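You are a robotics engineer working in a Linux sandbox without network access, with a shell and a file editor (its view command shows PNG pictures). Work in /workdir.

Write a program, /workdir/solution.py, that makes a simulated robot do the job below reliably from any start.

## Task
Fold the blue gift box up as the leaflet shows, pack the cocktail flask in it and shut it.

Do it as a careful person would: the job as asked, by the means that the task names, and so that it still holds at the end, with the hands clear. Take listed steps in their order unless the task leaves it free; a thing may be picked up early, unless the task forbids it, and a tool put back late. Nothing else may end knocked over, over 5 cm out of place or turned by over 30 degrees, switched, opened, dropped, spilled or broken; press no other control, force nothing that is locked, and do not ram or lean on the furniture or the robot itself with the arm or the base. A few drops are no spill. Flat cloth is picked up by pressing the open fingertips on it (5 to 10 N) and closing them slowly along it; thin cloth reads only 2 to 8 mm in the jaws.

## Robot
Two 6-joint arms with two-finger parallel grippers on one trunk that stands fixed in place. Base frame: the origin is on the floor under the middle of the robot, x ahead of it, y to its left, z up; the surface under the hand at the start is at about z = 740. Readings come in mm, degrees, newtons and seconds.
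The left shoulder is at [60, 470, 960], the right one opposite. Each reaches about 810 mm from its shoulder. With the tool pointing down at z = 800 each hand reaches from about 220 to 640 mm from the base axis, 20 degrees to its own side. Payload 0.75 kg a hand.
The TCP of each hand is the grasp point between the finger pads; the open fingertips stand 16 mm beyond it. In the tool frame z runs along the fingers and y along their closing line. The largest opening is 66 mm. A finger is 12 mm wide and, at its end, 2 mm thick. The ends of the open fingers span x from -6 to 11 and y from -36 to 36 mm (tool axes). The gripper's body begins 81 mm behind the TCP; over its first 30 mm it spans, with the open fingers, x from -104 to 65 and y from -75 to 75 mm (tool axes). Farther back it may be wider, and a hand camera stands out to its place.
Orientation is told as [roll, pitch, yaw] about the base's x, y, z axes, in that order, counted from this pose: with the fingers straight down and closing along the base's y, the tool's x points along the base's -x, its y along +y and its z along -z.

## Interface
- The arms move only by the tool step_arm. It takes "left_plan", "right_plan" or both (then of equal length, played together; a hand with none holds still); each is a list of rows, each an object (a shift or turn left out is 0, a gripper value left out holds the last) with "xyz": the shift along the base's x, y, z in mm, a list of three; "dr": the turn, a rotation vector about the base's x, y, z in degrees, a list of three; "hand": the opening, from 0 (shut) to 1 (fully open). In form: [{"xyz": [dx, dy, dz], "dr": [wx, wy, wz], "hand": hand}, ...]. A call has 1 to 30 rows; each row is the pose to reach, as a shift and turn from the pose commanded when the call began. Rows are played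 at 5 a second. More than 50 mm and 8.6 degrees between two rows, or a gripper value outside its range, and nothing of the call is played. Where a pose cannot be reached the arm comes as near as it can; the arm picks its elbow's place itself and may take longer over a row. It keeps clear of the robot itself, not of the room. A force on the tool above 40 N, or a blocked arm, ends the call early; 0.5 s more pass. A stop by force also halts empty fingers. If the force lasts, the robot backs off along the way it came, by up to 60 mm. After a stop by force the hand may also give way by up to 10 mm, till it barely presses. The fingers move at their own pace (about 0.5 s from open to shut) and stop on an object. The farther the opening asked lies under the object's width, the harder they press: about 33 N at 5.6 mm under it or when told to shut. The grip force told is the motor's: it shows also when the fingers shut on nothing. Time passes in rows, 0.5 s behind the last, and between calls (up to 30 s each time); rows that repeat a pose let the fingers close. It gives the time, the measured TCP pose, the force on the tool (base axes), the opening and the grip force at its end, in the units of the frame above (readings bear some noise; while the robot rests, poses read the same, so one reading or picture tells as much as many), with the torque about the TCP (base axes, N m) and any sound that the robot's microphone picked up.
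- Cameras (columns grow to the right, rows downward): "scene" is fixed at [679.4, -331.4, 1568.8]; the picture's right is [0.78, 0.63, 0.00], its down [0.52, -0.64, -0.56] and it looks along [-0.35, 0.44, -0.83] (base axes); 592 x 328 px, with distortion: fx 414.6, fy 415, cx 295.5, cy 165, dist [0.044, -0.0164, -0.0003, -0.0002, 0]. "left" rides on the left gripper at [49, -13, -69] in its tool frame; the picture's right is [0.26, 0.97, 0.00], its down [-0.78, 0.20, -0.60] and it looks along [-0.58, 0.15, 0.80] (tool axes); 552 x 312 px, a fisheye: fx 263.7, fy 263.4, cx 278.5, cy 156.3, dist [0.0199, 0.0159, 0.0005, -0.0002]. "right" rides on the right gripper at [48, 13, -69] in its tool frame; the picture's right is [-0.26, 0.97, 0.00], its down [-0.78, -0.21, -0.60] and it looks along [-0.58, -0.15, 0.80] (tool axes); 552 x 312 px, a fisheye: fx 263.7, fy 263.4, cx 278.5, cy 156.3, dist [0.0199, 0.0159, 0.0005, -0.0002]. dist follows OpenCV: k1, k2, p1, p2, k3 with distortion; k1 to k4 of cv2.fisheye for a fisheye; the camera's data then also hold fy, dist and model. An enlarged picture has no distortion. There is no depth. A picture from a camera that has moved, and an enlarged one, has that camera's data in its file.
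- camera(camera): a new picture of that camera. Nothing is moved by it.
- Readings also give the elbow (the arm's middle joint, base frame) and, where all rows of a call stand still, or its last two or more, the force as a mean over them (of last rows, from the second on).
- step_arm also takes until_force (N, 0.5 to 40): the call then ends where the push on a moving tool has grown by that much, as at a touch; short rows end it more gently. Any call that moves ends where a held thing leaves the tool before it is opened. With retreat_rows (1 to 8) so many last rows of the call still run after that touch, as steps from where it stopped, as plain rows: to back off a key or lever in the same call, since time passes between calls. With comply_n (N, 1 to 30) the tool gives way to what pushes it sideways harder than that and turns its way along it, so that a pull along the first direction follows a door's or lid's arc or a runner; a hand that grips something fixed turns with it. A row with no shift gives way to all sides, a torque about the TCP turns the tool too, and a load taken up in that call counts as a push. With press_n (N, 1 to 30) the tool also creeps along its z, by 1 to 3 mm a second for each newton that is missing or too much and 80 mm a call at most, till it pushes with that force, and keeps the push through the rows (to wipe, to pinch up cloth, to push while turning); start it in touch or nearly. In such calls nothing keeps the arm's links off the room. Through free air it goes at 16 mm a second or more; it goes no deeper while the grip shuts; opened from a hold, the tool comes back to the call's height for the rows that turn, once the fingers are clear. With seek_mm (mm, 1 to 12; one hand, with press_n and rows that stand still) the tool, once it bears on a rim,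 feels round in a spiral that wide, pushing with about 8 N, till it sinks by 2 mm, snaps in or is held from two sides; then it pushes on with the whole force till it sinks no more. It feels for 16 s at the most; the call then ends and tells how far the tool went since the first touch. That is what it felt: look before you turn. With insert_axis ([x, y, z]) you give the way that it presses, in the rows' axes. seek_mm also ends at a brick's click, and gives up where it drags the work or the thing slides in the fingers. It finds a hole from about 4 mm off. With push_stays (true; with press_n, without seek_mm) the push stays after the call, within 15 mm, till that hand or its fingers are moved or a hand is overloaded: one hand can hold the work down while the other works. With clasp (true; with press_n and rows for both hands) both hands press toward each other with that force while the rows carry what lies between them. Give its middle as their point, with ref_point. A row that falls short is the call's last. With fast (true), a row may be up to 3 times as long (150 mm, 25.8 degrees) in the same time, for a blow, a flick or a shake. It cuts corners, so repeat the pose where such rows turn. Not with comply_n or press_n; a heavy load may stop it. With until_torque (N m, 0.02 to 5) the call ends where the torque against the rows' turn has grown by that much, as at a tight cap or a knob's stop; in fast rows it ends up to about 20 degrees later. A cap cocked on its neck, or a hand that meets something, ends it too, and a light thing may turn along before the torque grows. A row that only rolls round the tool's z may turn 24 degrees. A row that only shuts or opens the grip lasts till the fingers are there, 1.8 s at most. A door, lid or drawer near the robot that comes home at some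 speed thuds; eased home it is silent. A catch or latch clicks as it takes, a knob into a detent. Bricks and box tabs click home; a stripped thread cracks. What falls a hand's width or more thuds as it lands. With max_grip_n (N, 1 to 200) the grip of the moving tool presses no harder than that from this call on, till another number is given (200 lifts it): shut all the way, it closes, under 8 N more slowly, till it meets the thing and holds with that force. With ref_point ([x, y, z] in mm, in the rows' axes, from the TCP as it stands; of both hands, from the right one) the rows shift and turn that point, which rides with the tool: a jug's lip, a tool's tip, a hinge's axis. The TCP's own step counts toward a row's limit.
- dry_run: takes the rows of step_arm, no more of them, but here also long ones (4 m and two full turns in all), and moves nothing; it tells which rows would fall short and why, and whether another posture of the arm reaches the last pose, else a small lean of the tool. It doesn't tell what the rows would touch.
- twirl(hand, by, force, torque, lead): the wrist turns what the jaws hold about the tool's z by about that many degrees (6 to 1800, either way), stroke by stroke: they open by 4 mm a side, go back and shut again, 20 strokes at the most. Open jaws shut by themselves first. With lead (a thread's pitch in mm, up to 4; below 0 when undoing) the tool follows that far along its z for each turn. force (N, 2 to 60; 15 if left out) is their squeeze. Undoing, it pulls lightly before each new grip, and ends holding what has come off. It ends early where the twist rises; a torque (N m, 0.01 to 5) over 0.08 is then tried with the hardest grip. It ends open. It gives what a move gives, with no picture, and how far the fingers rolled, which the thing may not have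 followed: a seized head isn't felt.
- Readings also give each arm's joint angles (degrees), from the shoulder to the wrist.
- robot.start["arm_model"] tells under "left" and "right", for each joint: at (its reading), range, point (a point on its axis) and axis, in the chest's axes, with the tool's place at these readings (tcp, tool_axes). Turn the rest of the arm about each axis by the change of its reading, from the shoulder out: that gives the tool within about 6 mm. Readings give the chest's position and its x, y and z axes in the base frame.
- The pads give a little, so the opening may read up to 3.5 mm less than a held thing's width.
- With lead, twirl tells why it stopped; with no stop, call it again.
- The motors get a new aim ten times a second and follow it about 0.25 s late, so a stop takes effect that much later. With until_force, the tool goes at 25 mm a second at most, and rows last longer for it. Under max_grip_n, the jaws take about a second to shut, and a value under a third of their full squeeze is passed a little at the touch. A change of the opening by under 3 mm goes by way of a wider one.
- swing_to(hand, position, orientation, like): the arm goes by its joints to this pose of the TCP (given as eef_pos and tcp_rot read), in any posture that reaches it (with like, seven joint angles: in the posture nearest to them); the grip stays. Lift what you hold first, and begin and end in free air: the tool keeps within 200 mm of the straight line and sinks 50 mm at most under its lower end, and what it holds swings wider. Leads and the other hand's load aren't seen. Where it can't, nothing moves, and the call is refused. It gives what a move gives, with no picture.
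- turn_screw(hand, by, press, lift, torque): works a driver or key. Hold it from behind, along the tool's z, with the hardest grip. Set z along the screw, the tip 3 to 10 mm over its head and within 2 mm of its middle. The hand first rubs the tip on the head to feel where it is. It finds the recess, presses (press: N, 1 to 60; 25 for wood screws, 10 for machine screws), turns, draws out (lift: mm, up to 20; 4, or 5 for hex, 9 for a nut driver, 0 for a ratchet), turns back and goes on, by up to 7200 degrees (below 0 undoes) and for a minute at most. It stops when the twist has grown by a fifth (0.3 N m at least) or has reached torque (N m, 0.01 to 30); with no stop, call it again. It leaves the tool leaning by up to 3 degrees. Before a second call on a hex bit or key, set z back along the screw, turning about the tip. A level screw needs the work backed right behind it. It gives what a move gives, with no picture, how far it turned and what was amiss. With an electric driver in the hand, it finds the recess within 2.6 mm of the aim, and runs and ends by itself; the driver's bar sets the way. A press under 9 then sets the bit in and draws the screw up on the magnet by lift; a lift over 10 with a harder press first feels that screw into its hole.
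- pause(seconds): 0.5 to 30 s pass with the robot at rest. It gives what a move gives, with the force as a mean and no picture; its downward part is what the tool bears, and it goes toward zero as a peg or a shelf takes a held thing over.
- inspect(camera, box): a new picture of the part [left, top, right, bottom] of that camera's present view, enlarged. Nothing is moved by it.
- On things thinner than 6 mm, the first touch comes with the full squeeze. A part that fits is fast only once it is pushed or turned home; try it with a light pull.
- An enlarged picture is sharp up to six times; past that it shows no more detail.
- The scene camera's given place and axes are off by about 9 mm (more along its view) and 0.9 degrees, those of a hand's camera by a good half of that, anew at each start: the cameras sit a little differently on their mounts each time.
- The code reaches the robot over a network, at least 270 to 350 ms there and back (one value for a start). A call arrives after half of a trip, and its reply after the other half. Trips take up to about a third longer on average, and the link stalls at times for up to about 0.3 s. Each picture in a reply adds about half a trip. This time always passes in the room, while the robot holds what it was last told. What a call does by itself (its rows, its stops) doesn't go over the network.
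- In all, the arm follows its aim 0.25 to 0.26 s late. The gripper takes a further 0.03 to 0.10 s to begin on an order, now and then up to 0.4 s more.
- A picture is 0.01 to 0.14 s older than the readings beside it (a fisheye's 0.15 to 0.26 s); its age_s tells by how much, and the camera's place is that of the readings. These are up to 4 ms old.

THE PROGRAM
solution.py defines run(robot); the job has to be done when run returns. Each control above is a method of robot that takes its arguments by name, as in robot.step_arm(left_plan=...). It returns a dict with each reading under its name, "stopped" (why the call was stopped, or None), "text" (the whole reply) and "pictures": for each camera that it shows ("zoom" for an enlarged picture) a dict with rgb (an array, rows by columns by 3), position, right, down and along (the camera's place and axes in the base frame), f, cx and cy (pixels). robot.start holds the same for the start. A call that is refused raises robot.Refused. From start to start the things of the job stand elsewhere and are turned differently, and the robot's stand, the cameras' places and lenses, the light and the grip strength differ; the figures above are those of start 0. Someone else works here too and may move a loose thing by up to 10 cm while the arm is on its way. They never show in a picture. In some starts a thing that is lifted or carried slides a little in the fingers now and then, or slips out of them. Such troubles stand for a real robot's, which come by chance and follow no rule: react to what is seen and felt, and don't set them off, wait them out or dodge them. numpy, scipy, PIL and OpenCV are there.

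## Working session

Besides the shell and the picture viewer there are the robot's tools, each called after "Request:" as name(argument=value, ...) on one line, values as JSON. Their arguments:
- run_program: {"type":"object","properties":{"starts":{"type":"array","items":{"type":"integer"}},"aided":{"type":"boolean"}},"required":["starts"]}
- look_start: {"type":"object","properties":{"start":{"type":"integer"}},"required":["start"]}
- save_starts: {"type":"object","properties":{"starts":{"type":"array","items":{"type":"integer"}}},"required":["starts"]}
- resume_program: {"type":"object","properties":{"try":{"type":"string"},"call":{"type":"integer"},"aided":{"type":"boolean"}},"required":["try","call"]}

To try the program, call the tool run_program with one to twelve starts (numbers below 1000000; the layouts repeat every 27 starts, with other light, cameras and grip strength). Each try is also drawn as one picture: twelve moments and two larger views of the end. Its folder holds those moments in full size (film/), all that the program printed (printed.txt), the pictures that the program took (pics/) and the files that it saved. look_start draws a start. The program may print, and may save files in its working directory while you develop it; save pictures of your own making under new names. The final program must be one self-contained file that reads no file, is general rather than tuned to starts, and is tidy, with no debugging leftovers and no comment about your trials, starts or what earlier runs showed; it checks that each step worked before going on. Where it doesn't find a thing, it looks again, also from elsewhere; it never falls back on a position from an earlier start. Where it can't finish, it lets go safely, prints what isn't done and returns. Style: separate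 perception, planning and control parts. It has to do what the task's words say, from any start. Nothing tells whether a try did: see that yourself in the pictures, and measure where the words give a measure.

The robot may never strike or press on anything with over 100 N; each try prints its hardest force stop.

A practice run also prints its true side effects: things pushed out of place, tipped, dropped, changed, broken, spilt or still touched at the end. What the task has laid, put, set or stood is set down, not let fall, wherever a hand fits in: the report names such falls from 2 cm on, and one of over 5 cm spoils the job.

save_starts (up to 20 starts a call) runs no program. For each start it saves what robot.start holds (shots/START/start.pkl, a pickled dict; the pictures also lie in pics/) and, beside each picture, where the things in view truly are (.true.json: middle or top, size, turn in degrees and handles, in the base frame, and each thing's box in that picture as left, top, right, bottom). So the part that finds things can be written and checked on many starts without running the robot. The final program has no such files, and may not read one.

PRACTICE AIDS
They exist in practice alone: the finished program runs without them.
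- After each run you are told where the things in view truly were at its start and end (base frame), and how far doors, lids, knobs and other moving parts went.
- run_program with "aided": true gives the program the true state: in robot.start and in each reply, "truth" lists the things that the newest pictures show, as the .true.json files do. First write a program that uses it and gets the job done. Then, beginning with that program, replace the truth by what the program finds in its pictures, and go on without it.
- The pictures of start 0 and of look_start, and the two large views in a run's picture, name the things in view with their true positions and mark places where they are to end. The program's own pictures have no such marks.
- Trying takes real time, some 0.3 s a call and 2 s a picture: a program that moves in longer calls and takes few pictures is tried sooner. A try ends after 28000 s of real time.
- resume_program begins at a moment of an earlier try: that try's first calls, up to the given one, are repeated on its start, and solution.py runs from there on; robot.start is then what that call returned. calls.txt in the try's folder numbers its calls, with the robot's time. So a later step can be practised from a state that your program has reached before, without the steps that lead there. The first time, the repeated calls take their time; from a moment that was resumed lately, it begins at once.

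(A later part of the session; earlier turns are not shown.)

Request:
run_program(starts=[108,110,111,112,113,115,117,118,122,126,130,133], aided=false)

```text
start 108: the program ran to its end; ended at 1012 s after 548 calls; force stops 0; side effects: none; picture: runs/082_start108/film.png
truly, at the start (base frame, mm): blue gift box middle [323.0, 154.0, 741.0], turned -82.0 degrees; cocktail flask middle [499.0, -77.0, 752.0], turned 152.0 degrees; blue gift box inside top [327.0, 154.0, 743.0], turned -82.0 degrees; leaflet middle [484.0, 506.0, 873.0], turned -38.0 degrees; blue gift box left lid wing middle [461.0, 270.0, 741.0], turned to 0.0 degrees (shut 90.0, open 0.0); blue gift box left back ear middle [382.0, 271.0, 741.0], turned to 0.0 degrees (shut 90.0, open 0.0); blue gift box left inner wall middle [298.0, 323.0, 741.0], turned to 0.0 degrees (shut 90.0, open 0.0); blue gift box left wall top middle [302.0, 295.0, 741.0], turned to -0.0 degrees (shut 90.0, open 0.0); blue gift box left outer wall middle [306.0, 266.0, 741.0], turned to -0.0 degrees (shut 90.0, open 0.0); blue gift box lid middle [474.0, 176.0, 741.0], turned to -0.0 degrees (shut 90.0, open 0.0); blue gift box back wall middle [399.0, 165.0, 741.0], turned to -0.0 degrees (shut 90.0, open 0.0); blue gift box tuck flap middle [544.0, 186.0, 741.0], turned to -0.0 degrees (shut 90.0, open 0.0); blue gift box left front ear middle [232.0, 249.0, 741.0], turned to -0.0 degrees (shut 90.0, open 0.0); blue gift box right lid wing middle [488.0, 82.0, 741.0], turned to 0.0 degrees (shut 90.0, open 0.0); blue gift box front wall middle [247.0, 142.0, 741.0], turned to 0.0 degrees (shut 90.0, open 0.0); blue gift box right back ear middle [413.0, 59.0, 741.0], turned to 0.0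 degrees (shut 90.0, open 0.0)
truly, at the end (base frame, mm): blue gift box right wall top middle [417.0, -30.0, 793.0], turned to 86.7 degrees (shut 90.0, open 0.0); blue gift box left wall top middle [429.0, 140.0, 793.0], turned to 84.3 degrees (shut 90.0, open 0.0); blue gift box right outer wall middle [417.0, -33.0, 767.0], turned to 89.4 degrees (shut 90.0, open 0.0); blue gift box right inner wall middle [417.0, -26.0, 768.0], turned to 92.5 degrees (shut 90.0, open 0.0); blue gift box left outer wall middle [429.0, 144.0, 767.0], turned to 89.5 degrees (shut 90.0, open 0.0); blue gift box right lid wing middle [418.0, -19.0, 772.0], turned to 98.7 degrees (shut 90.0, open 0.0); blue gift box left inner wall middle [429.0, 137.0, 768.0], turned to 94.9 degrees (shut 90.0, open 0.0); blue gift box left lid wing middle [429.0, 129.0, 772.0], turned to 99.4 degrees (shut 90.0, open 0.0); leaflet middle [484.0, 506.0, 873.0], turned -38.0 degrees; blue gift box lid middle [423.0, 55.0, 790.0], turned to 91.1 degrees (shut 90.0, open 0.0); blue gift box front wall middle [369.0, 59.0, 767.0], turned to 84.2 degrees (shut 90.0, open 0.0); blue gift box tuck flap middle [374.0, 59.0, 766.0], turned to 88.2 degrees (shut 90.0, open 0.0); blue gift box back wall middle [474.0, 52.0, 767.0], turned to 91.5 degrees (shut 90.0, open 0.0)
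truly, parts that move: blue gift box left lid wing turns from 90 (shut) to 0 (open) degrees: 0 at the start, -1 to 172 on the way, 99.4 at the end; blue gift box left back ear turns from 90 (shut) to 0 (open) degrees: 0 at the start, -68.1 to 132.5 on the way, 89.4 at the end; blue gift box left inner wall turns from 90 (shut) to 0 (open) degrees: 0 at the start, 0 to 108.7 on the way, 94.9 at the end; blue gift box left wall top turns from 90 (shut) to 0 (open) degrees: -0 at the start, -0.2 to 95.5 on the way, 84.3 at the end; blue gift box left outer wall turns from 90 (shut) to 0 (open) degrees: -0 at the start, -1.4 to 95 on the way, 89.5 at the end; blue gift box lid turns from 90 (shut) to 0 (open) degrees: -0 at the start, -4.2 to 91.2 on the way, 91.1 at the end; blue gift box back wall turns from 90 (shut) to 0 (open) degrees: -0 at the start, -0.1 to 139.5 on the way, 91.5 at the end; blue gift box tuck flap turns from 90 (shut) to 0 (open) degrees: -0 at the start, -1.4 to 125.2 on the way, 88.2 at the end

start 110: the program ran to its end; ended at 1068 s after 551 calls; force stops 0; side effects: none; picture: runs/082_start110/film.png
truly, at the start (base frame, mm): blue gift box middle [345.0, 110.0, 741.0], turned -14.0 degrees; cocktail flask middle [600.0, -119.0, 752.0], turned -43.0 degrees; blue gift box inside top [346.0, 114.0, 743.0], turned -14.0 degrees; blue gift box back wall middle [363.0, 185.0, 741.0], turned to -0.0 degrees (shut 90.0, open 0.0); blue gift box lid middle [381.0, 258.0, 741.0], turned to -0.0 degrees (shut 90.0, open 0.0); blue gift box right back ear middle [467.0, 158.0, 741.0], turned to 0.0 degrees (shut 90.0, open 0.0); blue gift box right lid wing middle [474.0, 237.0, 741.0], turned to 0.0 degrees (shut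 90.0, open 0.0); blue gift box left back ear middle [259.0, 209.0, 741.0], turned to 0.0 degrees (shut 90.0, open 0.0); blue gift box left lid wing middle [289.0, 282.0, 741.0], turned to 0.0 degrees (shut 90.0, open 0.0); blue gift box right outer wall middle [456.0, 83.0, 741.0], turned to -0.0 degrees (shut 90.0, open 0.0); blue gift box tuck flap middle [398.0, 328.0, 741.0], turned to -0.0 degrees (shut 90.0, open 0.0); blue gift box left outer wall middle [234.0, 137.0, 741.0], turned to -0.0 degrees (shut 90.0, open 0.0); blue gift box right wall top middle [484.0, 76.0, 741.0], turned to -0.0 degrees (shut 90.0, open 0.0); blue gift box front wall middle [327.0, 36.0, 741.0], turned to 0.0 degrees (shut 90.0, open 0.0); blue gift box left wall top middle [206.0, 144.0, 741.0], turned to -0.0 degrees (shut 90.0, open 0.0); blue gift box right inner wall middle [511.0, 70.0, 741.0], turned to 0.0 degrees (shut 90.0, open 0.0)
truly, at the end (base frame, mm): blue gift box right wall top middle [434.0, -31.0, 793.0], turned to 85.8 degrees (shut 90.0, open 0.0); blue gift box left wall top middle [436.0, 140.0, 793.0], turned to 83.2 degrees (shut 90.0, open 0.0); blue gift box right front ear middle [401.0, -30.0, 768.0], turned to 89.4 degrees (shut 90.0, open 0.0); blue gift box right outer wall middle [434.0, -34.0, 767.0], turned to 89.4 degrees (shut 90.0, open 0.0); blue gift box left front ear middle [403.0, 140.0, 768.0], turned to 89.4 degrees (shut 90.0, open 0.0); blue gift box left outer wall middle [436.0, 143.0, 767.0], turned to 89.5 degrees (shut 90.0, open 0.0); blue gift box right inner wall middle [434.0, -27.0, 768.0], turned to 93.3 degrees (shut 90.0, open 0.0); blue gift box right lid wing middle [434.0, -20.0, 772.0], turned to 98.9 degrees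 (shut 90.0, open 0.0); blue gift box left inner wall middle [436.0, 136.0, 769.0], turned to 95.9 degrees (shut 90.0, open 0.0); leaflet middle [659.0, 301.0, 873.0], turned -53.0 degrees; blue gift box lid middle [435.0, 55.0, 790.0], turned to 91.1 degrees (shut 90.0, open 0.0); blue gift box tuck flap middle [386.0, 55.0, 766.0], turned to 88.2 degrees (shut 90.0, open 0.0); blue gift box front wall middle [380.0, 55.0, 767.0], turned to 83.4 degrees (shut 90.0, open 0.0); blue gift box back wall middle [485.0, 54.0, 767.0], turned to 91.5 degrees (shut 90.0, open 0.0)
truly, parts that move: blue gift box back wall turns from 90 (shut) to 0 (open) degrees: -0 at the start, -0 to 139.6 on the way, 91.5 at the end; blue gift box lid turns from 90 (shut) to 0 (open) degrees: -0 at the start, -3.9 to 91.2 on the way, 91.1 at the end; blue gift box right back ear turns from 90 (shut) to 0 (open) degrees: 0 at the start, -7.3 to 133.5 on the way, 89.4 at the end; blue gift box right lid wing turns from 90 (shut) to 0 (open) degrees: 0 at the start, 0 to 172 on the way, 98.9 at the end; blue gift box left back ear turns from 90 (shut) to 0 (open) degrees: 0 at the start, -69.6 to 131.5 on the way, 89.4 at the end; blue gift box left lid wing turns from 90 (shut) to 0 (open) degrees: 0 at the start, -0.4 to 172 on the way, 99.4 at the end; blue gift box right outer wall turns from 90 (shut) to 0 (open) degrees: -0 at the start, -0 to 96.2 on the way, 89.4 at the end; blue gift box tuck flap turns from 90 (shut) to 0 (open) degrees: -0 at the start, -1 to 107.9 on the way, 88.2 at the end

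start 111: the program ran to its end; ended at 1082 s after 575 calls; force stops 0; side effects: none; picture: runs/082_start111/film.png
truly, at the start (base frame, mm): blue gift box middle [307.0, 38.0, 741.0], turned -28.0 degrees; cocktail flask middle [610.0, -123.0, 752.0], turned 51.0 degrees; blue gift box inside top [309.0, 42.0, 743.0], turned -28.0 degrees; blue gift box lid middle [378.0, 173.0, 741.0], turned to -0.0 degrees (shut 90.0, open 0.0); blue gift box tuck flap middle [412.0, 237.0, 741.0], turned to -0.0 degrees (shut 90.0, open 0.0); blue gift box back wall middle [343.0, 107.0, 741.0], turned to -0.0 degrees (shut 90.0, open 0.0); blue gift box left lid wing middle [294.0, 218.0, 741.0], turned to 0.0 degrees (shut 90.0, open 0.0); blue gift box right front ear middle [367.0, -79.0, 741.0], turned to -0.0 degrees (shut 90.0, open 0.0); blue gift box right lid wing middle [463.0, 130.0, 741.0], turned to 0.0 degrees (shut 90.0, open 0.0); blue gift box left back ear middle [247.0, 155.0, 741.0], turned to 0.0 degrees (shut 90.0, open 0.0); blue gift box right back ear middle [437.0, 55.0, 741.0], turned to 0.0 degrees (shut 90.0, open 0.0); blue gift box right inner wall middle [459.0, -41.0, 741.0], turned to 0.0 degrees (shut 90.0, open 0.0); blue gift box right wall top middle [434.0, -28.0, 741.0], turned to -0.0 degrees (shut 90.0, open 0.0); blue gift box right outer wall middle [408.0, -15.0, 741.0], turned to -0.0 degrees (shut 90.0, open 0.0); blue gift box front wall middle [272.0, -30.0, 741.0], turned to 0.0 degrees (shut 90.0, open 0.0); blue gift box left outer wall middle [206.0, 91.0, 741.0], turned to -0.0 degrees (shut 90.0, open 0.0)
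truly, at the end (base frame, mm): blue gift box right wall top middle [373.0, -2.0, 793.0], turned to 85.7 degrees (shut 90.0, open 0.0); blue gift box left wall top middle [398.0, 167.0, 793.0], turned to 83.0 degrees (shut 90.0, open 0.0); blue gift box left front ear middle [366.0, 172.0, 768.0], turned to 89.4 degrees (shut 90.0, open 0.0); blue gift box right outer wall middle [372.0, -5.0, 767.0], turned to 89.4 degrees (shut 90.0, open 0.0); blue gift box left outer wall middle [399.0, 170.0, 767.0], turned to 89.5 degrees (shut 90.0, open 0.0); blue gift box right inner wall middle [373.0, 2.0, 768.0], turned to 93.5 degrees (shut 90.0, open 0.0); blue gift box right front ear middle [341.0, 3.0, 768.0], turned to 89.4 degrees (shut 90.0, open 0.0); blue gift box left inner wall middle [398.0, 163.0, 769.0], turned to 96.1 degrees (shut 90.0, open 0.0); blue gift box left lid wing middle [397.0, 156.0, 772.0], turned to 98.8 degrees (shut 90.0, open 0.0); blue gift box right lid wing middle [375.0, 10.0, 772.0], turned to 102.1 degrees (shut 90.0, open 0.0); blue gift box lid middle [386.0, 82.0, 790.0], turned to 91.3 degrees (shut 90.0, open 0.0); blue gift box front wall middle [332.0, 91.0, 767.0], turned to 83.4 degrees (shut 90.0, open 0.0); blue gift box tuck flap middle [337.0, 90.0, 766.0], turned to 87.9 degrees (shut 90.0, open 0.0); blue gift box back wall middle [436.0, 75.0, 767.0], turned to 91.3 degrees (shut 90.0, open 0.0); leaflet middle [648.0, 319.0, 873.0], turned -44.0 degrees
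truly, parts that move: blue gift box lid turns from 90 (shut) to 0 (open) degrees: -0 at the start, -3.9 to 91.3 on the way, 91.3 at the end; blue gift box tuck flap turns from 90 (shut) to 0 (open) degrees: -0 at the start, -1.5 to 117.8 on the way, 87.9 at the end; blue gift box back wall turns from 90 (shut) to 0 (open) degrees: -0 at the start, -0.1 to 137.4 on the way, 91.3 at the end; blue gift box left lid wing turns from 90 (shut) to 0 (open) degrees: 0 at the start, -0.8 to 172 on the way, 98.8 at the end; blue gift box right front ear turns from 90 (shut) to 0 (open) degrees: -0 at the start, -10.7 to 148.6 on the way, 89.4 at the end; blue gift box right lid wing turns from 90 (shut) to 0 (open) degrees: 0 at the start, 0 to 172 on the way, 102.1 at the end; blue gift box left back ear turns from 90 (shut) to 0 (open) degrees: 0 at the start, -67.3 to 136.2 on the way, 89.4 at the end; blue gift box right back ear turns from 90 (shut) to 0 (open) degrees: 0 at the start, -4.1 to 135.8 on the way, 89.4 at the end
Could not shut the lid at once: the tuck flap slipped off the finger.

start 112: the program ran to its end; ended at 1059 s after 550 calls; force stops 0; side effects: none; picture: runs/082_start112/film.png
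truly, at the start (base frame, mm): blue gift box middle [302.0, 90.0, 741.0], turned -64.0 degrees; cocktail flask middle [333.0, -139.0, 752.0], turned 9.0 degrees; blue gift box inside top [305.0, 92.0, 743.0], turned -64.0 degrees; blue gift box left back ear middle [323.0, 220.0, 741.0], turned to 0.0 degrees (shut 90.0, open 0.0); blue gift box left lid wing middle [398.0, 243.0, 741.0], turned to 0.0 degrees (shut 90.0, open 0.0); blue gift box back wall middle [371.0, 124.0, 741.0], turned to -0.0 degrees (shut 90.0, open 0.0); blue gift box lid middle [439.0, 157.0, 741.0], turned to -0.0 degrees (shut 90.0, open 0.0); blue gift box left outer wall middle [252.0, 193.0, 741.0], turned to -0.0 degrees (shut 90.0, open 0.0); blue gift box right inner wall middle [377.0, -63.0, 741.0], turned to 0.0 degrees (shut 90.0, open 0.0); blue gift box left wall top middle [239.0, 219.0, 741.0], turned to -0.0 degrees (shut 90.0, open 0.0); blue gift box tuck flap middle [503.0, 188.0, 741.0], turned to -0.0 degrees (shut 90.0, open 0.0); blue gift box right wall top middle [364.0, -38.0, 741.0], turned to -0.0 degrees (shut 90.0, open 0.0); blue gift box right front ear middle [281.0, -39.0, 741.0], turned to -0.0 degrees (shut 90.0, open 0.0); blue gift box left inner wall middle [227.0, 244.0, 741.0], turned to 0.0 degrees (shut 90.0, open 0.0); blue gift box right outer wall middle [352.0, -12.0, 741.0], turned to -0.0 degrees (shut 90.0, open 0.0); blue gift box right lid wing middle [481.0, 72.0, 741.0], turned to 0.0 degrees (shut 90.0, open 0.0)
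truly, at the end (base frame, mm): blue gift box left wall top middle [419.0, 117.0, 793.0], turned to 82.3 degrees (shut 90.0, open 0.0); blue gift box right wall top middle [379.0, -49.0, 793.0], turned to 84.8 degrees (shut 90.0, open 0.0); blue gift box left front ear middle [388.0, 124.0, 768.0], turned to 89.4 degrees (shut 90.0, open 0.0); blue gift box left outer wall middle [420.0, 120.0, 767.0], turned to 89.5 degrees (shut 90.0, open 0.0); blue gift box left inner wall middle [418.0, 113.0, 769.0], turned to 96.8 degrees (shut 90.0, open 0.0); blue gift box right outer wall middle [379.0, -52.0, 767.0], turned to 89.5 degrees (shut 90.0, open 0.0); blue gift box left lid wing middle [417.0, 105.0, 772.0], turned to 102.2 degrees (shut 90.0, open 0.0); blue gift box right inner wall middle [380.0, -45.0, 768.0], turned to 94.3 degrees (shut 90.0, open 0.0); blue gift box right lid wing middle [382.0, -38.0, 772.0], turned to 99.4 degrees (shut 90.0, open 0.0); blue gift box lid middle [399.0, 34.0, 790.0], turned to 91.1 degrees (shut 90.0, open 0.0); blue gift box front wall middle [347.0, 46.0, 767.0], turned to 83.8 degrees (shut 90.0, open 0.0); blue gift box tuck flap middle [352.0, 45.0, 766.0], turned to 88.2 degrees (shut 90.0, open 0.0); blue gift box back wall middle [449.0, 22.0, 767.0], turned to 91.5 degrees (shut 90.0, open 0.0); leaflet middle [653.0, 81.0, 873.0], turned -109.0 degrees
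truly, parts that move: blue gift box left back ear turns from 90 (shut) to 0 (open) degrees: 0 at the start, -69.6 to 134.2 on the way, 89.4 at the end; blue gift box left lid wing turns from 90 (shut) to 0 (open) degrees: 0 at the start, -0.6 to 172 on the way, 102.2 at the end; blue gift box back wall turns from 90 (shut) to 0 (open) degrees: -0 at the start, -0 to 139.7 on the way, 91.5 at the end; blue gift box lid turns from 90 (shut) to 0 (open) degrees: -0 at the start, -4.4 to 91.2 on the way, 91.1 at the end; blue gift box left outer wall turns from 90 (shut) to 0 (open) degrees: -0 at the start, -1.6 to 95.3 on the way, 89.5 at the end; blue gift box right inner wall turns from 90 (shut) to 0 (open) degrees: 0 at the start, 0 to 112.5 on the way, 94.3 at the end; blue gift box left wall top turns from 90 (shut) to 0 (open) degrees: -0 at the start, -0 to 93.9 on the way, 82.3 at the end; blue gift box tuck flap turns from 90 (shut) to 0 (open) degrees: -0 at the start, -1.5 to 110.1 on the way, 88.2 at the end
Could not shut the lid at once: the lid did not stay shut.

start 113: the program ran to its end; ended at 1022 s after 527 calls; force stops 0; side effects: none; picture: runs/082_start113/film.png
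truly, at the start (base frame, mm): blue gift box middle [441.0, 75.0, 741.0], turned 52.0 degrees; cocktail flask middle [349.0, -243.0, 752.0], turned 48.0 degrees; blue gift box inside top [437.0, 78.0, 743.0], turned 52.0 degrees; blue gift box left inner wall middle [336.0, -60.0, 741.0], turned to 0.0 degrees (shut 90.0, open 0.0); blue gift box left front ear middle [435.0, -56.0, 741.0], turned to -0.0 degrees (shut 90.0, open 0.0); blue gift box left wall top middle [353.0, -38.0, 741.0], turned to -0.0 degrees (shut 90.0, open 0.0); blue gift box lid middle [320.0, 169.0, 741.0], turned to -0.0 degrees (shut 90.0, open 0.0); blue gift box back wall middle [379.0, 123.0, 741.0], turned to -0.0 degrees (shut 90.0, open 0.0); blue gift box left lid wing middle [261.0, 94.0, 741.0], turned to 0.0 degrees (shut 90.0, open 0.0); blue gift box left outer wall middle [371.0, -15.0, 741.0], turned to -0.0 degrees (shut 90.0, open 0.0); blue gift box tuck flap middle [263.0, 213.0, 741.0], turned to -0.0 degrees (shut 90.0, open 0.0); blue gift box left back ear middle [315.0, 37.0, 741.0], turned to 0.0 degrees (shut 90.0, open 0.0); blue gift box right lid wing middle [378.0, 245.0, 741.0], turned to 0.0 degrees (shut 90.0, open 0.0); blue gift box right back ear middle [446.0, 206.0, 741.0], turned to 0.0 degrees (shut 90.0, open 0.0); blue gift box right outer wall middle [510.0, 166.0, 741.0], turned to -0.0 degrees (shut 90.0, open 0.0); blue gift box front wall middle [501.0, 28.0, 741.0], turned to 0.0 degrees (shut 90.0, open 0.0)
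truly, at the end (base frame, mm): blue gift box left wall top middle [432.0, 141.0, 793.0], turned to 82.8 degrees (shut 90.0, open 0.0); blue gift box right wall top middle [425.0, -29.0, 793.0], turned to 88.2 degrees (shut 90.0, open 0.0); blue gift box left outer wall middle [432.0, 145.0, 767.0], turned to 89.5 degrees (shut 90.0, open 0.0); blue gift box right outer wall middle [425.0, -32.0, 767.0], turned to 89.4 degrees (shut 90.0, open 0.0); blue gift box right front ear middle [393.0, -27.0, 768.0], turned to 89.4 degrees (shut 90.0, open 0.0); blue gift box left inner wall middle [432.0, 138.0, 769.0], turned to 96.3 degrees (shut 90.0, open 0.0); blue gift box right inner wall middle [425.0, -25.0, 768.0], turned to 91.0 degrees (shut 90.0, open 0.0); blue gift box right lid wing middle [425.0, -18.0, 772.0], turned to 98.9 degrees (shut 90.0, open 0.0); blue gift box lid middle [429.0, 56.0, 790.0], turned to 91.2 degrees (shut 90.0, open 0.0); blue gift box front wall middle [374.0, 59.0, 767.0], turned to 83.6 degrees (shut 90.0, open 0.0); blue gift box tuck flap middle [379.0, 58.0, 766.0], turned to 88.1 degrees (shut 90.0, open 0.0)
truly, parts that move: blue gift box left inner wall turns from 90 (shut) to 0 (open) degrees: 0 at the start, 0 to 110.1 on the way, 96.3 at the end; blue gift box left front ear turns from 90 (shut) to 0 (open) degrees: -0 at the start, -29.7 to 145.7 on the way, 89.4 at the end; blue gift box left wall top turns from 90 (shut) to 0 (open) degrees: -0 at the start, -0.1 to 98.1 on the way, 82.8 at the end; blue gift box lid turns from 90 (shut) to 0 (open) degrees: -0 at the start, -4.4 to 91.2 on the way, 91.2 at the end; blue gift box back wall turns from 90 (shut) to 0 (open) degrees: -0 at the start, -0 to 138 on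 the way, 91.5 at the end; blue gift box left lid wing turns from 90 (shut) to 0 (open) degrees: 0 at the start, -0.7 to 172 on the way, 98.9 at the end; blue gift box left outer wall turns from 90 (shut) to 0 (open) degrees: -0 at the start, -1.2 to 95.2 on the way, 89.5 at the end; blue gift box tuck flap turns from 90 (shut) to 0 (open) degrees: -0 at the start, -0.2 to 108.7 on the way, 88.1 at the end

start 115: the program ran to its end; ended at 394 s after 170 calls; force stops 0; side effects: none; picture: runs/082_start115/film.png
truly, at the start (base frame, mm): blue gift box middle [268.0, 176.0, 741.0], turned -14.0 degrees; cocktail flask middle [581.0, -93.0, 752.0], turned 52.0 degrees; blue gift box inside top [269.0, 180.0, 743.0], turned -14.0 degrees; leaflet middle [540.0, 413.0, 873.0], turned -46.0 degrees; blue gift box right lid wing middle [398.0, 302.0, 741.0], turned to 0.0 degrees (shut 90.0, open 0.0); blue gift box tuck flap middle [323.0, 394.0, 741.0], turned to -0.0 degrees (shut 90.0, open 0.0); blue gift box lid middle [305.0, 324.0, 741.0], turned to -0.0 degrees (shut 90.0, open 0.0); blue gift box right back ear middle [391.0, 224.0, 741.0], turned to 0.0 degrees (shut 90.0, open 0.0); blue gift box back wall middle [287.0, 251.0, 741.0], turned to -0.0 degrees (shut 90.0, open 0.0); blue gift box left lid wing middle [213.0, 348.0, 741.0], turned to 0.0 degrees (shut 90.0, open 0.0); blue gift box right outer wall middle [379.0, 149.0, 741.0], turned to -0.0 degrees (shut 90.0, open 0.0); blue gift box right wall top middle [407.0, 142.0, 741.0], turned to -0.0 degrees (shut 90.0, open 0.0); blue gift box right inner wall middle [434.0, 135.0, 741.0], turned to 0.0 degrees (shut 90.0, open 0.0); blue gift box left back ear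 middle [183.0, 275.0, 741.0], turned to 0.0 degrees (shut 90.0, open 0.0); blue gift box right front ear middle [354.0, 77.0, 741.0], turned to -0.0 degrees (shut 90.0, open 0.0); blue gift box left outer wall middle [158.0, 204.0, 741.0], turned to -0.0 degrees (shut 90.0, open 0.0)
truly, at the end (base frame, mm): blue gift box middle [268.0, 176.0, 741.0], turned -14.0 degrees; cocktail flask middle [581.0, -93.0, 752.0], turned 52.0 degrees; blue gift box inside top [269.0, 180.0, 743.0], turned -14.0 degrees; blue gift box left lid wing middle [213.0, 348.0, 741.0], turned to 0.0 degrees (shut 90.0, open 0.0); blue gift box left back ear middle [183.0, 275.0, 741.0], turned to 0.0 degrees (shut 90.0, open 0.0); blue gift box tuck flap middle [323.0, 394.0, 741.0], turned to -0.0 degrees (shut 90.0, open 0.0); blue gift box left inner wall middle [103.0, 218.0, 741.0], turned to 0.0 degrees (shut 90.0, open 0.0); blue gift box lid middle [305.0, 324.0, 741.0], turned to -0.0 degrees (shut 90.0, open 0.0); blue gift box left wall top middle [130.0, 211.0, 741.0], turned to -0.0 degrees (shut 90.0, open 0.0); blue gift box left outer wall middle [158.0, 204.0, 741.0], turned to -0.0 degrees (shut 90.0, open 0.0); blue gift box left front ear middle [146.0, 129.0, 741.0], turned to -0.0 degrees (shut 90.0, open 0.0); blue gift box back wall middle [287.0, 251.0, 741.0], turned to -0.0 degrees (shut 90.0, open 0.0); blue gift box front wall middle [250.0, 102.0, 741.0], turned to 0.0 degrees (shut 90.0, open 0.0); blue gift box right front ear middle [354.0, 77.0, 741.0], turned to -0.0 degrees (shut 90.0, open 0.0); blue gift box right lid wing middle [398.0, 302.0, 741.0], turned to 0.0 degrees (shut 90.0, open 0.0); blue gift box right outer wall middle [379.0, 149.0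, 741.0], turned to -0.0 degrees (shut 90.0, open 0.0)
truly, parts that move: blue gift box right lid wing turns from 90 (shut) to 0 (open) degrees: 0 at the start, 0 to 0 on the way, 0 at the end; blue gift box tuck flap turns from 90 (shut) to 0 (open) degrees: -0 at the start, -0 to -0 on the way, -0 at the end; blue gift box lid turns from 90 (shut) to 0 (open) degrees: -0 at the start, -0 to -0 on the way, -0 at the end; blue gift box right back ear turns from 90 (shut) to 0 (open) degrees: 0 at the start, 0 to 0 on the way, 0 at the end; blue gift box back wall turns from 90 (shut) to 0 (open) degrees: -0 at the start, -0 to -0 on the way, -0 at the end; blue gift box left lid wing turns from 90 (shut) to 0 (open) degrees: 0 at the start, 0 to 0 on the way, 0 at the end; blue gift box right outer wall turns from 90 (shut) to 0 (open) degrees: -0 at the start, -0 to -0 on the way, -0 at the end; blue gift box right wall top turns from 90 (shut) to 0 (open) degrees: -0 at the start, -0 to -0 on the way, -0 at the end
Could not find the things at once: the left arm was stopped on its way.
Could not find the things at once: the left arm was stopped on its way.
Could not find the things at once: the left arm was stopped on its way.
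Could not find the things at once: the left arm was stopped on its way.
Not done: find the things; clear the table; raise the back wall; raise the front wall; fold in the left ears and raise that side; fold in the right ears and raise that side; lock the right wall; lock the left wall; pack the flask; fold in the wings of the lid; shut the lid (the left arm was stopped on its way)

start 117: the program ran to its end; ended at 1018 s after 507 calls; force stops 0; side effects: none; picture: runs/082_start117/film.png
truly, at the start (base frame, mm): blue gift box middle [314.0, 98.0, 741.0], turned -86.0 degrees; cocktail flask middle [482.0, -138.0, 752.0], turned -127.0 degrees; blue gift box inside top [318.0, 98.0, 743.0], turned -86.0 degrees; blue gift box left back ear middle [382.0, 209.0, 741.0], turned to 0.0 degrees (shut 90.0, open 0.0); blue gift box left outer wall middle [307.0, 212.0, 741.0], turned to -0.0 degrees (shut 90.0, open 0.0); blue gift box left wall top middle [305.0, 240.0, 741.0], turned to -0.0 degrees (shut 90.0, open 0.0); blue gift box left inner wall middle [303.0, 268.0, 741.0], turned to 0.0 degrees (shut 90.0, open 0.0); blue gift box left lid wing middle [461.0, 202.0, 741.0], turned to 0.0 degrees (shut 90.0, open 0.0); blue gift box back wall middle [391.0, 102.0, 741.0], turned to -0.0 degrees (shut 90.0, open 0.0); blue gift box left front ear middle [231.0, 200.0, 741.0], turned to -0.0 degrees (shut 90.0, open 0.0); blue gift box lid middle [466.0, 107.0, 741.0], turned to -0.0 degrees (shut 90.0, open 0.0); blue gift box front wall middle [237.0, 93.0, 741.0], turned to 0.0 degrees (shut 90.0, open 0.0); blue gift box right inner wall middle [324.0, -73.0, 741.0], turned to 0.0 degrees (shut 90.0, open 0.0); blue gift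 box right wall top middle [322.0, -45.0, 741.0], turned to -0.0 degrees (shut 90.0, open 0.0); blue gift box right front ear middle [245.0, -14.0, 741.0], turned to -0.0 degrees (shut 90.0, open 0.0); blue gift box right outer wall middle [321.0, -16.0, 741.0], turned to -0.0 degrees (shut 90.0, open 0.0)
truly, at the end (base frame, mm): blue gift box left wall top middle [430.0, 139.0, 793.0], turned to 84.7 degrees (shut 90.0, open 0.0); blue gift box right wall top middle [421.0, -31.0, 792.0], turned to 92.7 degrees (shut 90.0, open 0.0); blue gift box left front ear middle [399.0, 141.0, 768.0], turned to 89.4 degrees (shut 90.0, open 0.0); blue gift box left outer wall middle [431.0, 142.0, 767.0], turned to 89.5 degrees (shut 90.0, open 0.0); blue gift box left inner wall middle [430.0, 135.0, 768.0], turned to 94.5 degrees (shut 90.0, open 0.0); blue gift box left lid wing middle [430.0, 128.0, 772.0], turned to 99.1 degrees (shut 90.0, open 0.0); blue gift box right outer wall middle [421.0, -35.0, 767.0], turned to 89.4 degrees (shut 90.0, open 0.0); blue gift box right inner wall middle [421.0, -27.0, 767.0], turned to 86.5 degrees (shut 90.0, open 0.0); blue gift box right lid wing middle [422.0, -20.0, 772.0], turned to 99.9 degrees (shut 90.0, open 0.0); blue gift box lid middle [426.0, 54.0, 790.0], turned to 91.2 degrees (shut 90.0, open 0.0); blue gift box front wall middle [372.0, 57.0, 767.0], turned to 84.7 degrees (shut 90.0, open 0.0); blue gift box tuck flap middle [377.0, 56.0, 766.0], turned to 88.2 degrees (shut 90.0, open 0.0); leaflet middle [727.0, 219.0, 873.0], turned -95.0 degrees
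truly, parts that move: blue gift box left back ear turns from 90 (shut) to 0 (open) degrees: 0 at the start, -69.5 to 134.2 on the way, 89.4 at the end; blue gift box left outer wall turns from 90 (shut) to 0 (open) degrees: -0 at the start, -1.5 to 95.1 on the way, 89.5 at the end; blue gift box left wall top turns from 90 (shut) to 0 (open) degrees: -0 at the start, -0.1 to 97.6 on the way, 84.7 at the end; blue gift box left inner wall turns from 90 (shut) to 0 (open) degrees: 0 at the start, 0 to 109 on the way, 94.5 at the end; blue gift box left lid wing turns from 90 (shut) to 0 (open) degrees: 0 at the start, -0.5 to 172 on the way, 99.1 at the end; blue gift box back wall turns from 90 (shut) to 0 (open) degrees: -0 at the start, -0 to 139.5 on the way, 91.5 at the end; blue gift box left front ear turns from 90 (shut) to 0 (open) degrees: -0 at the start, -30.3 to 149.9 on the way, 89.4 at the end; blue gift box lid turns from 90 (shut) to 0 (open) degrees: -0 at the start, -3.7 to 91.2 on the way, 91.2 at the end

start 118: the program ran to its end; ended at 1110 s after 579 calls; force stops 1, the hardest at 40 N; side effects: none; picture: runs/082_start118/film.png
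truly, at the start (base frame, mm): blue gift box middle [313.0, 168.0, 741.0], turned -38.0 degrees; cocktail flask middle [553.0, 86.0, 752.0], turned 171.0 degrees; blue gift box inside top [315.0, 171.0, 743.0], turned -38.0 degrees; blue gift box left lid wing middle [332.0, 347.0, 741.0], turned to 0.0 degrees (shut 90.0, open 0.0); blue gift box tuck flap middle [451.0, 345.0, 741.0], turned to -0.0 degrees (shut 90.0, open 0.0); blue gift box lid middle [407.0, 288.0, 741.0], turned to -0.0 degrees (shut 90.0, open 0.0); leaflet middle [620.0, 385.0, 873.0], turned -43.0 degrees; blue gift box left back ear middle [275.0, 293.0, 741.0], turned to 0.0 degrees (shut 90.0, open 0.0); blue gift box back wall middle [360.0, 229.0, 741.0], turned to -0.0 degrees (shut 90.0, open 0.0); blue gift box right lid wing middle [482.0, 230.0, 741.0], turned to 0.0 degrees (shut 90.0, open 0.0); blue gift box left outer wall middle [223.0, 238.0, 741.0], turned to -0.0 degrees (shut 90.0, open 0.0); blue gift box left wall top middle [200.0, 256.0, 741.0], turned to -0.0 degrees (shut 90.0, open 0.0); blue gift box left inner wall middle [178.0, 273.0, 741.0], turned to 0.0 degrees (shut 90.0, open 0.0); blue gift box right back ear middle [444.0, 162.0, 741.0], turned to 0.0 degrees (shut 90.0, open 0.0); blue gift box left front ear middle [182.0, 174.0, 741.0], turned to -0.0 degrees (shut 90.0, open 0.0); blue gift box right outer wall middle [403.0, 98.0, 741.0], turned to -0.0 degrees (shut 90.0, open 0.0)
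truly, at the end (base frame, mm): blue gift box left wall top middle [425.0, 138.0, 793.0], turned to 84.7 degrees (shut 90.0, open 0.0); blue gift box right wall top middle [420.0, -33.0, 793.0], turned to 87.2 degrees (shut 90.0, open 0.0); blue gift box left front ear middle [393.0, 139.0, 768.0], turned to 89.4 degrees (shut 90.0, open 0.0); blue gift box left outer wall middle [425.0, 141.0, 767.0], turned to 89.5 degrees (shut 90.0, open 0.0); blue gift box right front ear middle [387.0, -31.0, 768.0], turned to 89.4 degrees (shut 90.0, open 0.0); blue gift box right outer wall middle [419.0, -36.0, 767.0], turned to 89.4 degrees (shut 90.0, open 0.0); blue gift box left inner wall middle [425.0, 134.0, 768.0], turned to 94.4 degrees (shut 90.0, open 0.0); blue gift box right inner wall middle [420.0, -29.0, 768.0], turned to 92.0 degrees (shut 90.0, open 0.0); blue gift box right lid wing middle [420.0, -21.0, 772.0], turned to 100.1 degrees (shut 90.0, open 0.0); leaflet middle [620.0, 385.0, 873.0], turned -43.0 degrees; blue gift box lid middle [423.0, 53.0, 790.0], turned to 91.2 degrees (shut 90.0, open 0.0); blue gift box front wall middle [368.0, 54.0, 767.0], turned to 83.4 degrees (shut 90.0, open 0.0); blue gift box tuck flap middle [373.0, 54.0, 766.0], turned to 88.1 degrees (shut 90.0, open 0.0); blue gift box back wall middle [473.0, 51.0, 767.0], turned to 91.5 degrees (shut 90.0, open 0.0)
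truly, parts that move: blue gift box left lid wing turns from 90 (shut) to 0 (open) degrees: 0 at the start, -0.8 to 172 on the way, 102.2 at the end; blue gift box tuck flap turns from 90 (shut) to 0 (open) degrees: -0 at the start, -1.4 to 106.1 on the way, 88.1 at the end; blue gift box lid turns from 90 (shut) to 0 (open) degrees: -0 at the start, -4.4 to 91.2 on the way, 91.2 at the end; blue gift box left back ear turns from 90 (shut) to 0 (open) degrees: 0 at the start, -69.9 to 130.2 on the way, 89.4 at the end; blue gift box back wall turns from 90 (shut) to 0 (open) degrees: -0 at the start, -0 to 139.4 on the way, 91.5 at the end; blue gift box right lid wing turns from 90 (shut) to 0 (open) degrees: 0 at the start, 0 to 172 on the way, 100.1 at the end; blue gift box left outer wall turns from 90 (shut) to 0 (open) degrees: -0 at the start, -1.6 to 97.7 on the way, 89.5 at the end; blue gift box left wall top turns from 90 (shut) to 0 (open) degrees: -0 at the start, -0.3 to 98 on the way, 84.7 at the end

start 122: the program ran to its end; ended at 1121 s after 599 calls; force stops 0; side effects: none; picture: runs/082_start122/film.png
truly, at the start (base frame, mm): blue gift box middle [423.0, 28.0, 741.0], turned -24.0 degrees; cocktail flask middle [571.0, -138.0, 752.0], turned 176.0 degrees; blue gift box inside top [425.0, 31.0, 743.0], turned -24.0 degrees; blue gift box left back ear middle [357.0, 141.0, 741.0], turned to 0.0 degrees (shut 90.0, open 0.0); blue gift box left wall top middle [293.0, 87.0, 741.0], turned to -0.0 degrees (shut 90.0, open 0.0); blue gift box left inner wall middle [267.0, 98.0, 741.0], turned to 0.0 degrees (shut 90.0, open 0.0); blue gift box left outer wall middle [319.0, 75.0, 741.0], turned to -0.0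 degrees (shut 90.0, open 0.0); blue gift box left lid wing middle [400.0, 207.0, 741.0], turned to 0.0 degrees (shut 90.0, open 0.0); blue gift box left front ear middle [294.0, 3.0, 741.0], turned to -0.0 degrees (shut 90.0, open 0.0); blue gift box back wall middle [455.0, 98.0, 741.0], turned to -0.0 degrees (shut 90.0, open 0.0); blue gift box lid middle [486.0, 166.0, 741.0], turned to -0.0 degrees (shut 90.0, open 0.0); blue gift box front wall middle [391.0, -42.0, 741.0], turned to 0.0 degrees (shut 90.0, open 0.0); blue gift box tuck flap middle [516.0, 232.0, 741.0], turned to -0.0 degrees (shut 90.0, open 0.0); blue gift box right front ear middle [489.0, -86.0, 741.0], turned to -0.0 degrees (shut 90.0, open 0.0); blue gift box right back ear middle [552.0, 52.0, 741.0], turned to 0.0 degrees (shut 90.0, open 0.0); blue gift box right lid wing middle [573.0, 128.0, 741.0], turned to 0.0 degrees (shut 90.0, open 0.0)
truly, at the end (base frame, mm): blue gift box middle [415.0, 56.0, 741.0], turned -95.0 degrees; blue gift box left wall top middle [423.0, 140.0, 793.0], turned to 83.7 degrees (shut 90.0, open 0.0); blue gift box right wall top middle [407.0, -29.0, 792.0], turned to 91.0 degrees (shut 90.0, open 0.0); blue gift box left outer wall middle [424.0, 144.0, 767.0], turned to 89.5 degrees (shut 90.0, open 0.0); blue gift box right outer wall middle [407.0, -33.0, 767.0], turned to 89.4 degrees (shut 90.0, open 0.0); blue gift box left inner wall middle [423.0, 137.0, 769.0], turned to 95.4 degrees (shut 90.0, open 0.0); blue gift box right front ear middle [376.0, -26.0, 768.0], turned to 89.4 degrees (shut 90.0, open 0.0); blue gift box right inner wall middle [408.0, -26.0, 768.0], turned to 88.2 degrees (shut 90.0, open 0.0); leaflet middle [535.0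, 456.0, 873.0], turned -44.0 degrees; blue gift box right lid wing middle [409.0, -18.0, 772.0], turned to 100.2 degrees (shut 90.0, open 0.0); blue gift box lid middle [416.0, 55.0, 790.0], turned to 91.2 degrees (shut 90.0, open 0.0); blue gift box front wall middle [362.0, 61.0, 767.0], turned to 84.3 degrees (shut 90.0, open 0.0); blue gift box tuck flap middle [366.0, 60.0, 766.0], turned to 88.1 degrees (shut 90.0, open 0.0); blue gift box back wall middle [466.0, 51.0, 767.0], turned to 91.4 degrees (shut 90.0, open 0.0)
truly, parts that move: blue gift box left back ear turns from 90 (shut) to 0 (open) degrees: 0 at the start, -67.3 to 131.2 on the way, 89.4 at the end; blue gift box left wall top turns from 90 (shut) to 0 (open) degrees: -0 at the start, -0.3 to 94.5 on the way, 83.7 at the end; blue gift box left inner wall turns from 90 (shut) to 0 (open) degrees: 0 at the start, 0 to 110 on the way, 95.4 at the end; blue gift box left outer wall turns from 90 (shut) to 0 (open) degrees: -0 at the start, -1.6 to 94.8 on the way, 89.5 at the end; blue gift box left lid wing turns from 90 (shut) to 0 (open) degrees: 0 at the start, -0.3 to 172 on the way, 99.4 at the end; blue gift box left front ear turns from 90 (shut) to 0 (open) degrees: -0 at the start, -30 to 146.4 on the way, 89.4 at the end; blue gift box back wall turns from 90 (shut) to 0 (open) degrees: -0 at the start, -0.1 to 138.2 on the way, 91.4 at the end; blue gift box lid turns from 90 (shut) to 0 (open) degrees: -0 at the start, -3.7 to 91.2 on the way, 91.2 at the end
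Could not shut the lid at once: the tuck flap slipped off the finger.

start 126: the program ran to its end; ended at 995 s after 530 calls; force stops 0; side effects: none; picture: runs/082_start126/film.png
truly, at the start (base frame, mm): blue gift box middle [293.0, 114.0, 741.0], turned -71.0 degrees; cocktail flask middle [450.0, -79.0, 752.0], turned -98.0 degrees; blue gift box inside top [297.0, 115.0, 743.0], turned -71.0 degrees; blue gift box right inner wall middle [350.0, -47.0, 741.0], turned to 0.0 degrees (shut 90.0, open 0.0); blue gift box right wall top middle [340.0, -21.0, 741.0], turned to -0.0 degrees (shut 90.0, open 0.0); blue gift box right outer wall middle [331.0, 6.0, 741.0], turned to -0.0 degrees (shut 90.0, open 0.0); blue gift box right front ear middle [257.0, -13.0, 741.0], turned to -0.0 degrees (shut 90.0, open 0.0); blue gift box left lid wing middle [406.0, 255.0, 741.0], turned to 0.0 degrees (shut 90.0, open 0.0); blue gift box left back ear middle [328.0, 240.0, 741.0], turned to 0.0 degrees (shut 90.0, open 0.0); blue gift box right back ear middle [400.0, 38.0, 741.0], turned to 0.0 degrees (shut 90.0, open 0.0); blue gift box lid middle [437.0, 164.0, 741.0], turned to -0.0 degrees (shut 90.0, open 0.0); blue gift box back wall middle [366.0, 139.0, 741.0], turned to -0.0 degrees (shut 90.0, open 0.0); blue gift box tuck flap middle [504.0, 188.0, 741.0], turned to -0.0 degrees (shut 90.0, open 0.0); blue gift box left outer wall middle [255.0, 221.0, 741.0], turned to -0.0 degrees (shut 90.0, open 0.0); blue gift box left wall top middle [245.0, 248.0, 741.0], turned to -0.0 degrees (shut 90.0, open 0.0); blue gift box left inner wall middle [236.0, 275.0, 741.0], turned to 0.0 degrees (shut 90.0, open 0.0)
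truly, at the end (base frame, mm): blue gift box middle [416.0, 51.0, 741.0], turned -93.0 degrees; blue gift box left wall top middle [420.0, 136.0, 793.0], turned to 84.1 degrees (shut 90.0, open 0.0); blue gift box right wall top middle [412.0, -34.0, 793.0], turned to 87.8 degrees (shut 90.0, open 0.0); blue gift box left front ear middle [388.0, 138.0, 768.0], turned to 89.4 degrees (shut 90.0, open 0.0); blue gift box left outer wall middle [421.0, 140.0, 767.0], turned to 89.5 degrees (shut 90.0, open 0.0); blue gift box left inner wall middle [420.0, 132.0, 768.0], turned to 95.0 degrees (shut 90.0, open 0.0); blue gift box right outer wall middle [412.0, -37.0, 767.0], turned to 89.4 degrees (shut 90.0, open 0.0); blue gift box left lid wing middle [420.0, 124.0, 772.0], turned to 102.2 degrees (shut 90.0, open 0.0); blue gift box right front ear middle [380.0, -32.0, 768.0], turned to 89.4 degrees (shut 90.0, open 0.0); blue gift box right inner wall middle [413.0, -30.0, 768.0], turned to 91.4 degrees (shut 90.0, open 0.0); blue gift box right lid wing middle [413.0, -23.0, 772.0], turned to 98.8 degrees (shut 90.0, open 0.0); blue gift box lid middle [417.0, 51.0, 790.0], turned to 91.4 degrees (shut 90.0, open 0.0); blue gift box front wall middle [362.0, 54.0, 767.0], turned to 83.7 degrees (shut 90.0, open 0.0); blue gift box tuck flap middle [368.0, 53.0, 766.0], turned to 87.9 degrees (shut 90.0, open 0.0); blue gift box back wall middle [467.0, 49.0, 767.0], turned to 91.3 degrees (shut 90.0, open 0.0); leaflet middle [725.0, 180.0, 873.0], turned -90.0 degrees
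truly, parts that move: blue gift box right inner wall turns from 90 (shut) to 0 (open) degrees: 0 at the start, 0 to 111.2 on the way, 91.4 at the end; blue gift box right wall top turns from 90 (shut) to 0 (open) degrees: -0 at the start, -0.5 to 98 on the way, 87.8 at the end; blue gift box right outer wall turns from 90 (shut) to 0 (open) degrees: -0 at the start, -0.5 to 95.2 on the way, 89.4 at the end; blue gift box right front ear turns from 90 (shut) to 0 (open) degrees: -0 at the start, -13.7 to 148.7 on the way, 89.4 at the end; blue gift box left lid wing turns from 90 (shut) to 0 (open) degrees: 0 at the start, -1.2 to 172 on the way, 102.2 at the end; blue gift box left back ear turns from 90 (shut) to 0 (open) degrees: 0 at the start, -68.3 to 139.1 on the way, 89.4 at the end; blue gift box right back ear turns from 90 (shut) to 0 (open) degrees: 0 at the start, -5.3 to 133.9 on the way, 89.4 at the end; blue gift box lid turns from 90 (shut) to 0 (open) degrees: -0 at the start, -4.2 to 91.4 on the way, 91.4 at the end

start 130: the program ran to its end; ended at 1015 s after 528 calls; force stops 0; side effects: none; picture: runs/082_start130/film.png
truly, at the start (base frame, mm): blue gift box middle [362.0, 147.0, 741.0], turned -104.0 degrees; cocktail flask middle [416.0, -171.0, 752.0], turned -66.0 degrees; blue gift box inside top [365.0, 146.0, 743.0], turned -104.0 degrees; blue gift box right inner wall middle [320.0, -19.0, 741.0], turned to 0.0 degrees (shut 90.0, open 0.0); blue gift box right wall top middle [326.0, 9.0, 741.0], turned to -0.0 degrees (shut 90.0, open 0.0); blue gift box right outer wall middle [334.0, 37.0, 741.0], turned to -0.0 degrees (shut 90.0, open 0.0); blue gift box right back ear middle [409.0, 25.0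, 741.0], turned to 0.0 degrees (shut 90.0, open 0.0); blue gift box right front ear middle [262.0, 62.0, 741.0], turned to -0.0 degrees (shut 90.0, open 0.0); blue gift box right lid wing middle [487.0, 17.0, 741.0], turned to 0.0 degrees (shut 90.0, open 0.0); blue gift box left outer wall middle [390.0, 258.0, 741.0], turned to -0.0 degrees (shut 90.0, open 0.0); blue gift box left front ear middle [315.0, 269.0, 741.0], turned to -0.0 degrees (shut 90.0, open 0.0); blue gift box left wall top middle [397.0, 286.0, 741.0], turned to -0.0 degrees (shut 90.0, open 0.0); blue gift box front wall middle [287.0, 166.0, 741.0], turned to 0.0 degrees (shut 90.0, open 0.0); blue gift box left back ear middle [461.0, 232.0, 741.0], turned to 0.0 degrees (shut 90.0, open 0.0); blue gift box left inner wall middle [403.0, 313.0, 741.0], turned to 0.0 degrees (shut 90.0, open 0.0); blue gift box back wall middle [436.0, 128.0, 741.0], turned to -0.0 degrees (shut 90.0, open 0.0)
truly, at the end (base frame, mm): blue gift box middle [428.0, 56.0, 741.0], turned -92.0 degrees; blue gift box left wall top middle [432.0, 141.0, 793.0], turned to 83.7 degrees (shut 90.0, open 0.0); blue gift box right wall top middle [425.0, -29.0, 793.0], turned to 89.7 degrees (shut 90.0, open 0.0); blue gift box left front ear middle [400.0, 142.0, 768.0], turned to 89.4 degrees (shut 90.0, open 0.0); blue gift box left outer wall middle [432.0, 144.0, 767.0], turned to 89.5 degrees (shut 90.0, open 0.0); blue gift box right outer wall middle [425.0, -33.0, 767.0], turned to 89.4 degrees (shut 90.0, open 0.0); blue gift box left inner wall middle [431.0, 137.0, 769.0], turned to 95.4 degrees (shut 90.0, open 0.0); blue gift box right front ear middle [393.0, -28.0, 768.0], turned to 89.4 degrees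 (shut 90.0, open 0.0); blue gift box right inner wall middle [425.0, -25.0, 768.0], turned to 89.5 degrees (shut 90.0, open 0.0); blue gift box right lid wing middle [425.0, -18.0, 772.0], turned to 98.8 degrees (shut 90.0, open 0.0); blue gift box lid middle [428.0, 56.0, 790.0], turned to 91.2 degrees (shut 90.0, open 0.0); blue gift box front wall middle [374.0, 58.0, 767.0], turned to 83.8 degrees (shut 90.0, open 0.0); blue gift box tuck flap middle [379.0, 58.0, 766.0], turned to 88.2 degrees (shut 90.0, open 0.0); blue gift box back wall middle [479.0, 54.0, 767.0], turned to 91.5 degrees (shut 90.0, open 0.0); leaflet middle [730.0, 214.0, 873.0], turned -100.0 degrees
truly, parts that move: blue gift box right inner wall turns from 90 (shut) to 0 (open) degrees: 0 at the start, 0 to 110.3 on the way, 89.5 at the end; blue gift box right wall top turns from 90 (shut) to 0 (open) degrees: -0 at the start, -0 to 98 on the way, 89.7 at the end; blue gift box right outer wall turns from 90 (shut) to 0 (open) degrees: -0 at the start, -0.4 to 97.3 on the way, 89.4 at the end; blue gift box right back ear turns from 90 (shut) to 0 (open) degrees: 0 at the start, -4.5 to 133.8 on the way, 89.4 at the end; blue gift box right front ear turns from 90 (shut) to 0 (open) degrees: -0 at the start, -16.1 to 148.8 on the way, 89.4 at the end; blue gift box right lid wing turns from 90 (shut) to 0 (open) degrees: 0 at the start, 0 to 172 on the way, 98.8 at the end; blue gift box left outer wall turns from 90 (shut) to 0 (open) degrees: -0 at the start, -1.4 to 96.7 on the way, 89.5 at the end; blue gift box left front ear turns from 90 (shut) to 0 (open) degrees: -0 at the start, -30 to 150.7 on the way, 89.4 at the end

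start 133: the program ran to its end; ended at 1128 s after 580 calls; force stops 0; side effects: none; picture: runs/082_start133/film.png
truly, at the start (base frame, mm): blue gift box middle [365.0, 58.0, 741.0], turned -31.0 degrees; cocktail flask middle [637.0, 93.0, 752.0], turned -133.0 degrees; blue gift box inside top [367.0, 61.0, 743.0], turned -31.0 degrees; blue gift box left lid wing middle [363.0, 238.0, 741.0], turned to 0.0 degrees (shut 90.0, open 0.0); leaflet middle [544.0, 420.0, 873.0], turned -36.0 degrees; blue gift box tuck flap middle [482.0, 249.0, 741.0], turned to -0.0 degrees (shut 90.0, open 0.0); blue gift box front wall middle [325.0, -8.0, 741.0], turned to 0.0 degrees (shut 90.0, open 0.0); blue gift box right front ear middle [417.0, -62.0, 741.0], turned to -0.0 degrees (shut 90.0, open 0.0); blue gift box lid middle [444.0, 188.0, 741.0], turned to -0.0 degrees (shut 90.0, open 0.0); blue gift box left back ear middle [313.0, 178.0, 741.0], turned to 0.0 degrees (shut 90.0, open 0.0); blue gift box back wall middle [405.0, 124.0, 741.0], turned to -0.0 degrees (shut 90.0, open 0.0); blue gift box right outer wall middle [463.0, -1.0, 741.0], turned to -0.0 degrees (shut 90.0, open 0.0); blue gift box right wall top middle [487.0, -16.0, 741.0], turned to -0.0 degrees (shut 90.0, open 0.0); blue gift box left front ear middle [234.0, 49.0, 741.0], turned to -0.0 degrees (shut 90.0, open 0.0); blue gift box right lid wing middle [526.0, 139.0, 741.0], turned to 0.0 degrees (shut 90.0, open 0.0); blue gift box right inner wall middle [511.0, -31.0, 741.0], turned to 0.0 degrees (shut 90.0, open 0.0)
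truly, at the end (base frame, mm): blue gift box left wall top middle [430.0, 137.0, 793.0], turned to 83.9 degrees (shut 90.0, open 0.0); blue gift box right wall top middle [421.0, -33.0, 792.0], turned to 91.5 degrees (shut 90.0, open 0.0); leaflet middle [544.0, 420.0, 873.0], turned -36.0 degrees; blue gift box left front ear middle [398.0, 138.0, 768.0], turned to 89.4 degrees (shut 90.0, open 0.0); blue gift box left outer wall middle [430.0, 140.0, 767.0], turned to 89.5 degrees (shut 90.0, open 0.0); blue gift box right outer wall middle [421.0, -37.0, 767.0], turned to 89.4 degrees (shut 90.0, open 0.0); blue gift box left inner wall middle [430.0, 133.0, 769.0], turned to 95.2 degrees (shut 90.0, open 0.0); blue gift box right inner wall middle [421.0, -30.0, 768.0], turned to 87.7 degrees (shut 90.0, open 0.0); blue gift box right lid wing middle [422.0, -22.0, 772.0], turned to 98.8 degrees (shut 90.0, open 0.0); blue gift box lid middle [426.0, 52.0, 790.0], turned to 91.2 degrees (shut 90.0, open 0.0); blue gift box front wall middle [371.0, 54.0, 767.0], turned to 84.4 degrees (shut 90.0, open 0.0); blue gift box tuck flap middle [376.0, 54.0, 766.0], turned to 88.2 degrees (shut 90.0, open 0.0); blue gift box back wall middle [476.0, 49.0, 767.0], turned to 91.5 degrees (shut 90.0, open 0.0)
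truly, parts that move: blue gift box left lid wing turns from 90 (shut) to 0 (open) degrees: 0 at the start, -1 to 172 on the way, 101.3 at the end; blue gift box tuck flap turns from 90 (shut) to 0 (open) degrees: -0 at the start, -1.3 to 107.7 on the way, 88.2 at the end; blue gift box front wall turns from 90 (shut) to 0 (open) degrees: 0 at the start, 0 to 140.7 on the way, 84.4 at the end; blue gift box right front ear turns from 90 (shut) to 0 (open) degrees: -0 at the start, -8.9 to 149.2 on the way, 89.4 at the end; blue gift box lid turns from 90 (shut) to 0 (open) degrees: -0 at the start, -3.8 to 91.2 on the way, 91.2 at the end; blue gift box left back ear turns from 90 (shut) to 0 (open) degrees: 0 at the start, -69.8 to 132.5 on the way, 89.4 at the end; blue gift box back wall turns from 90 (shut) to 0 (open) degrees: -0 at the start, -0 to 139 on the way, 91.5 at the end; blue gift box right outer wall turns from 90 (shut) to 0 (open) degrees: -0 at the start, -0.2 to 95 on the way, 89.4 at the end
```

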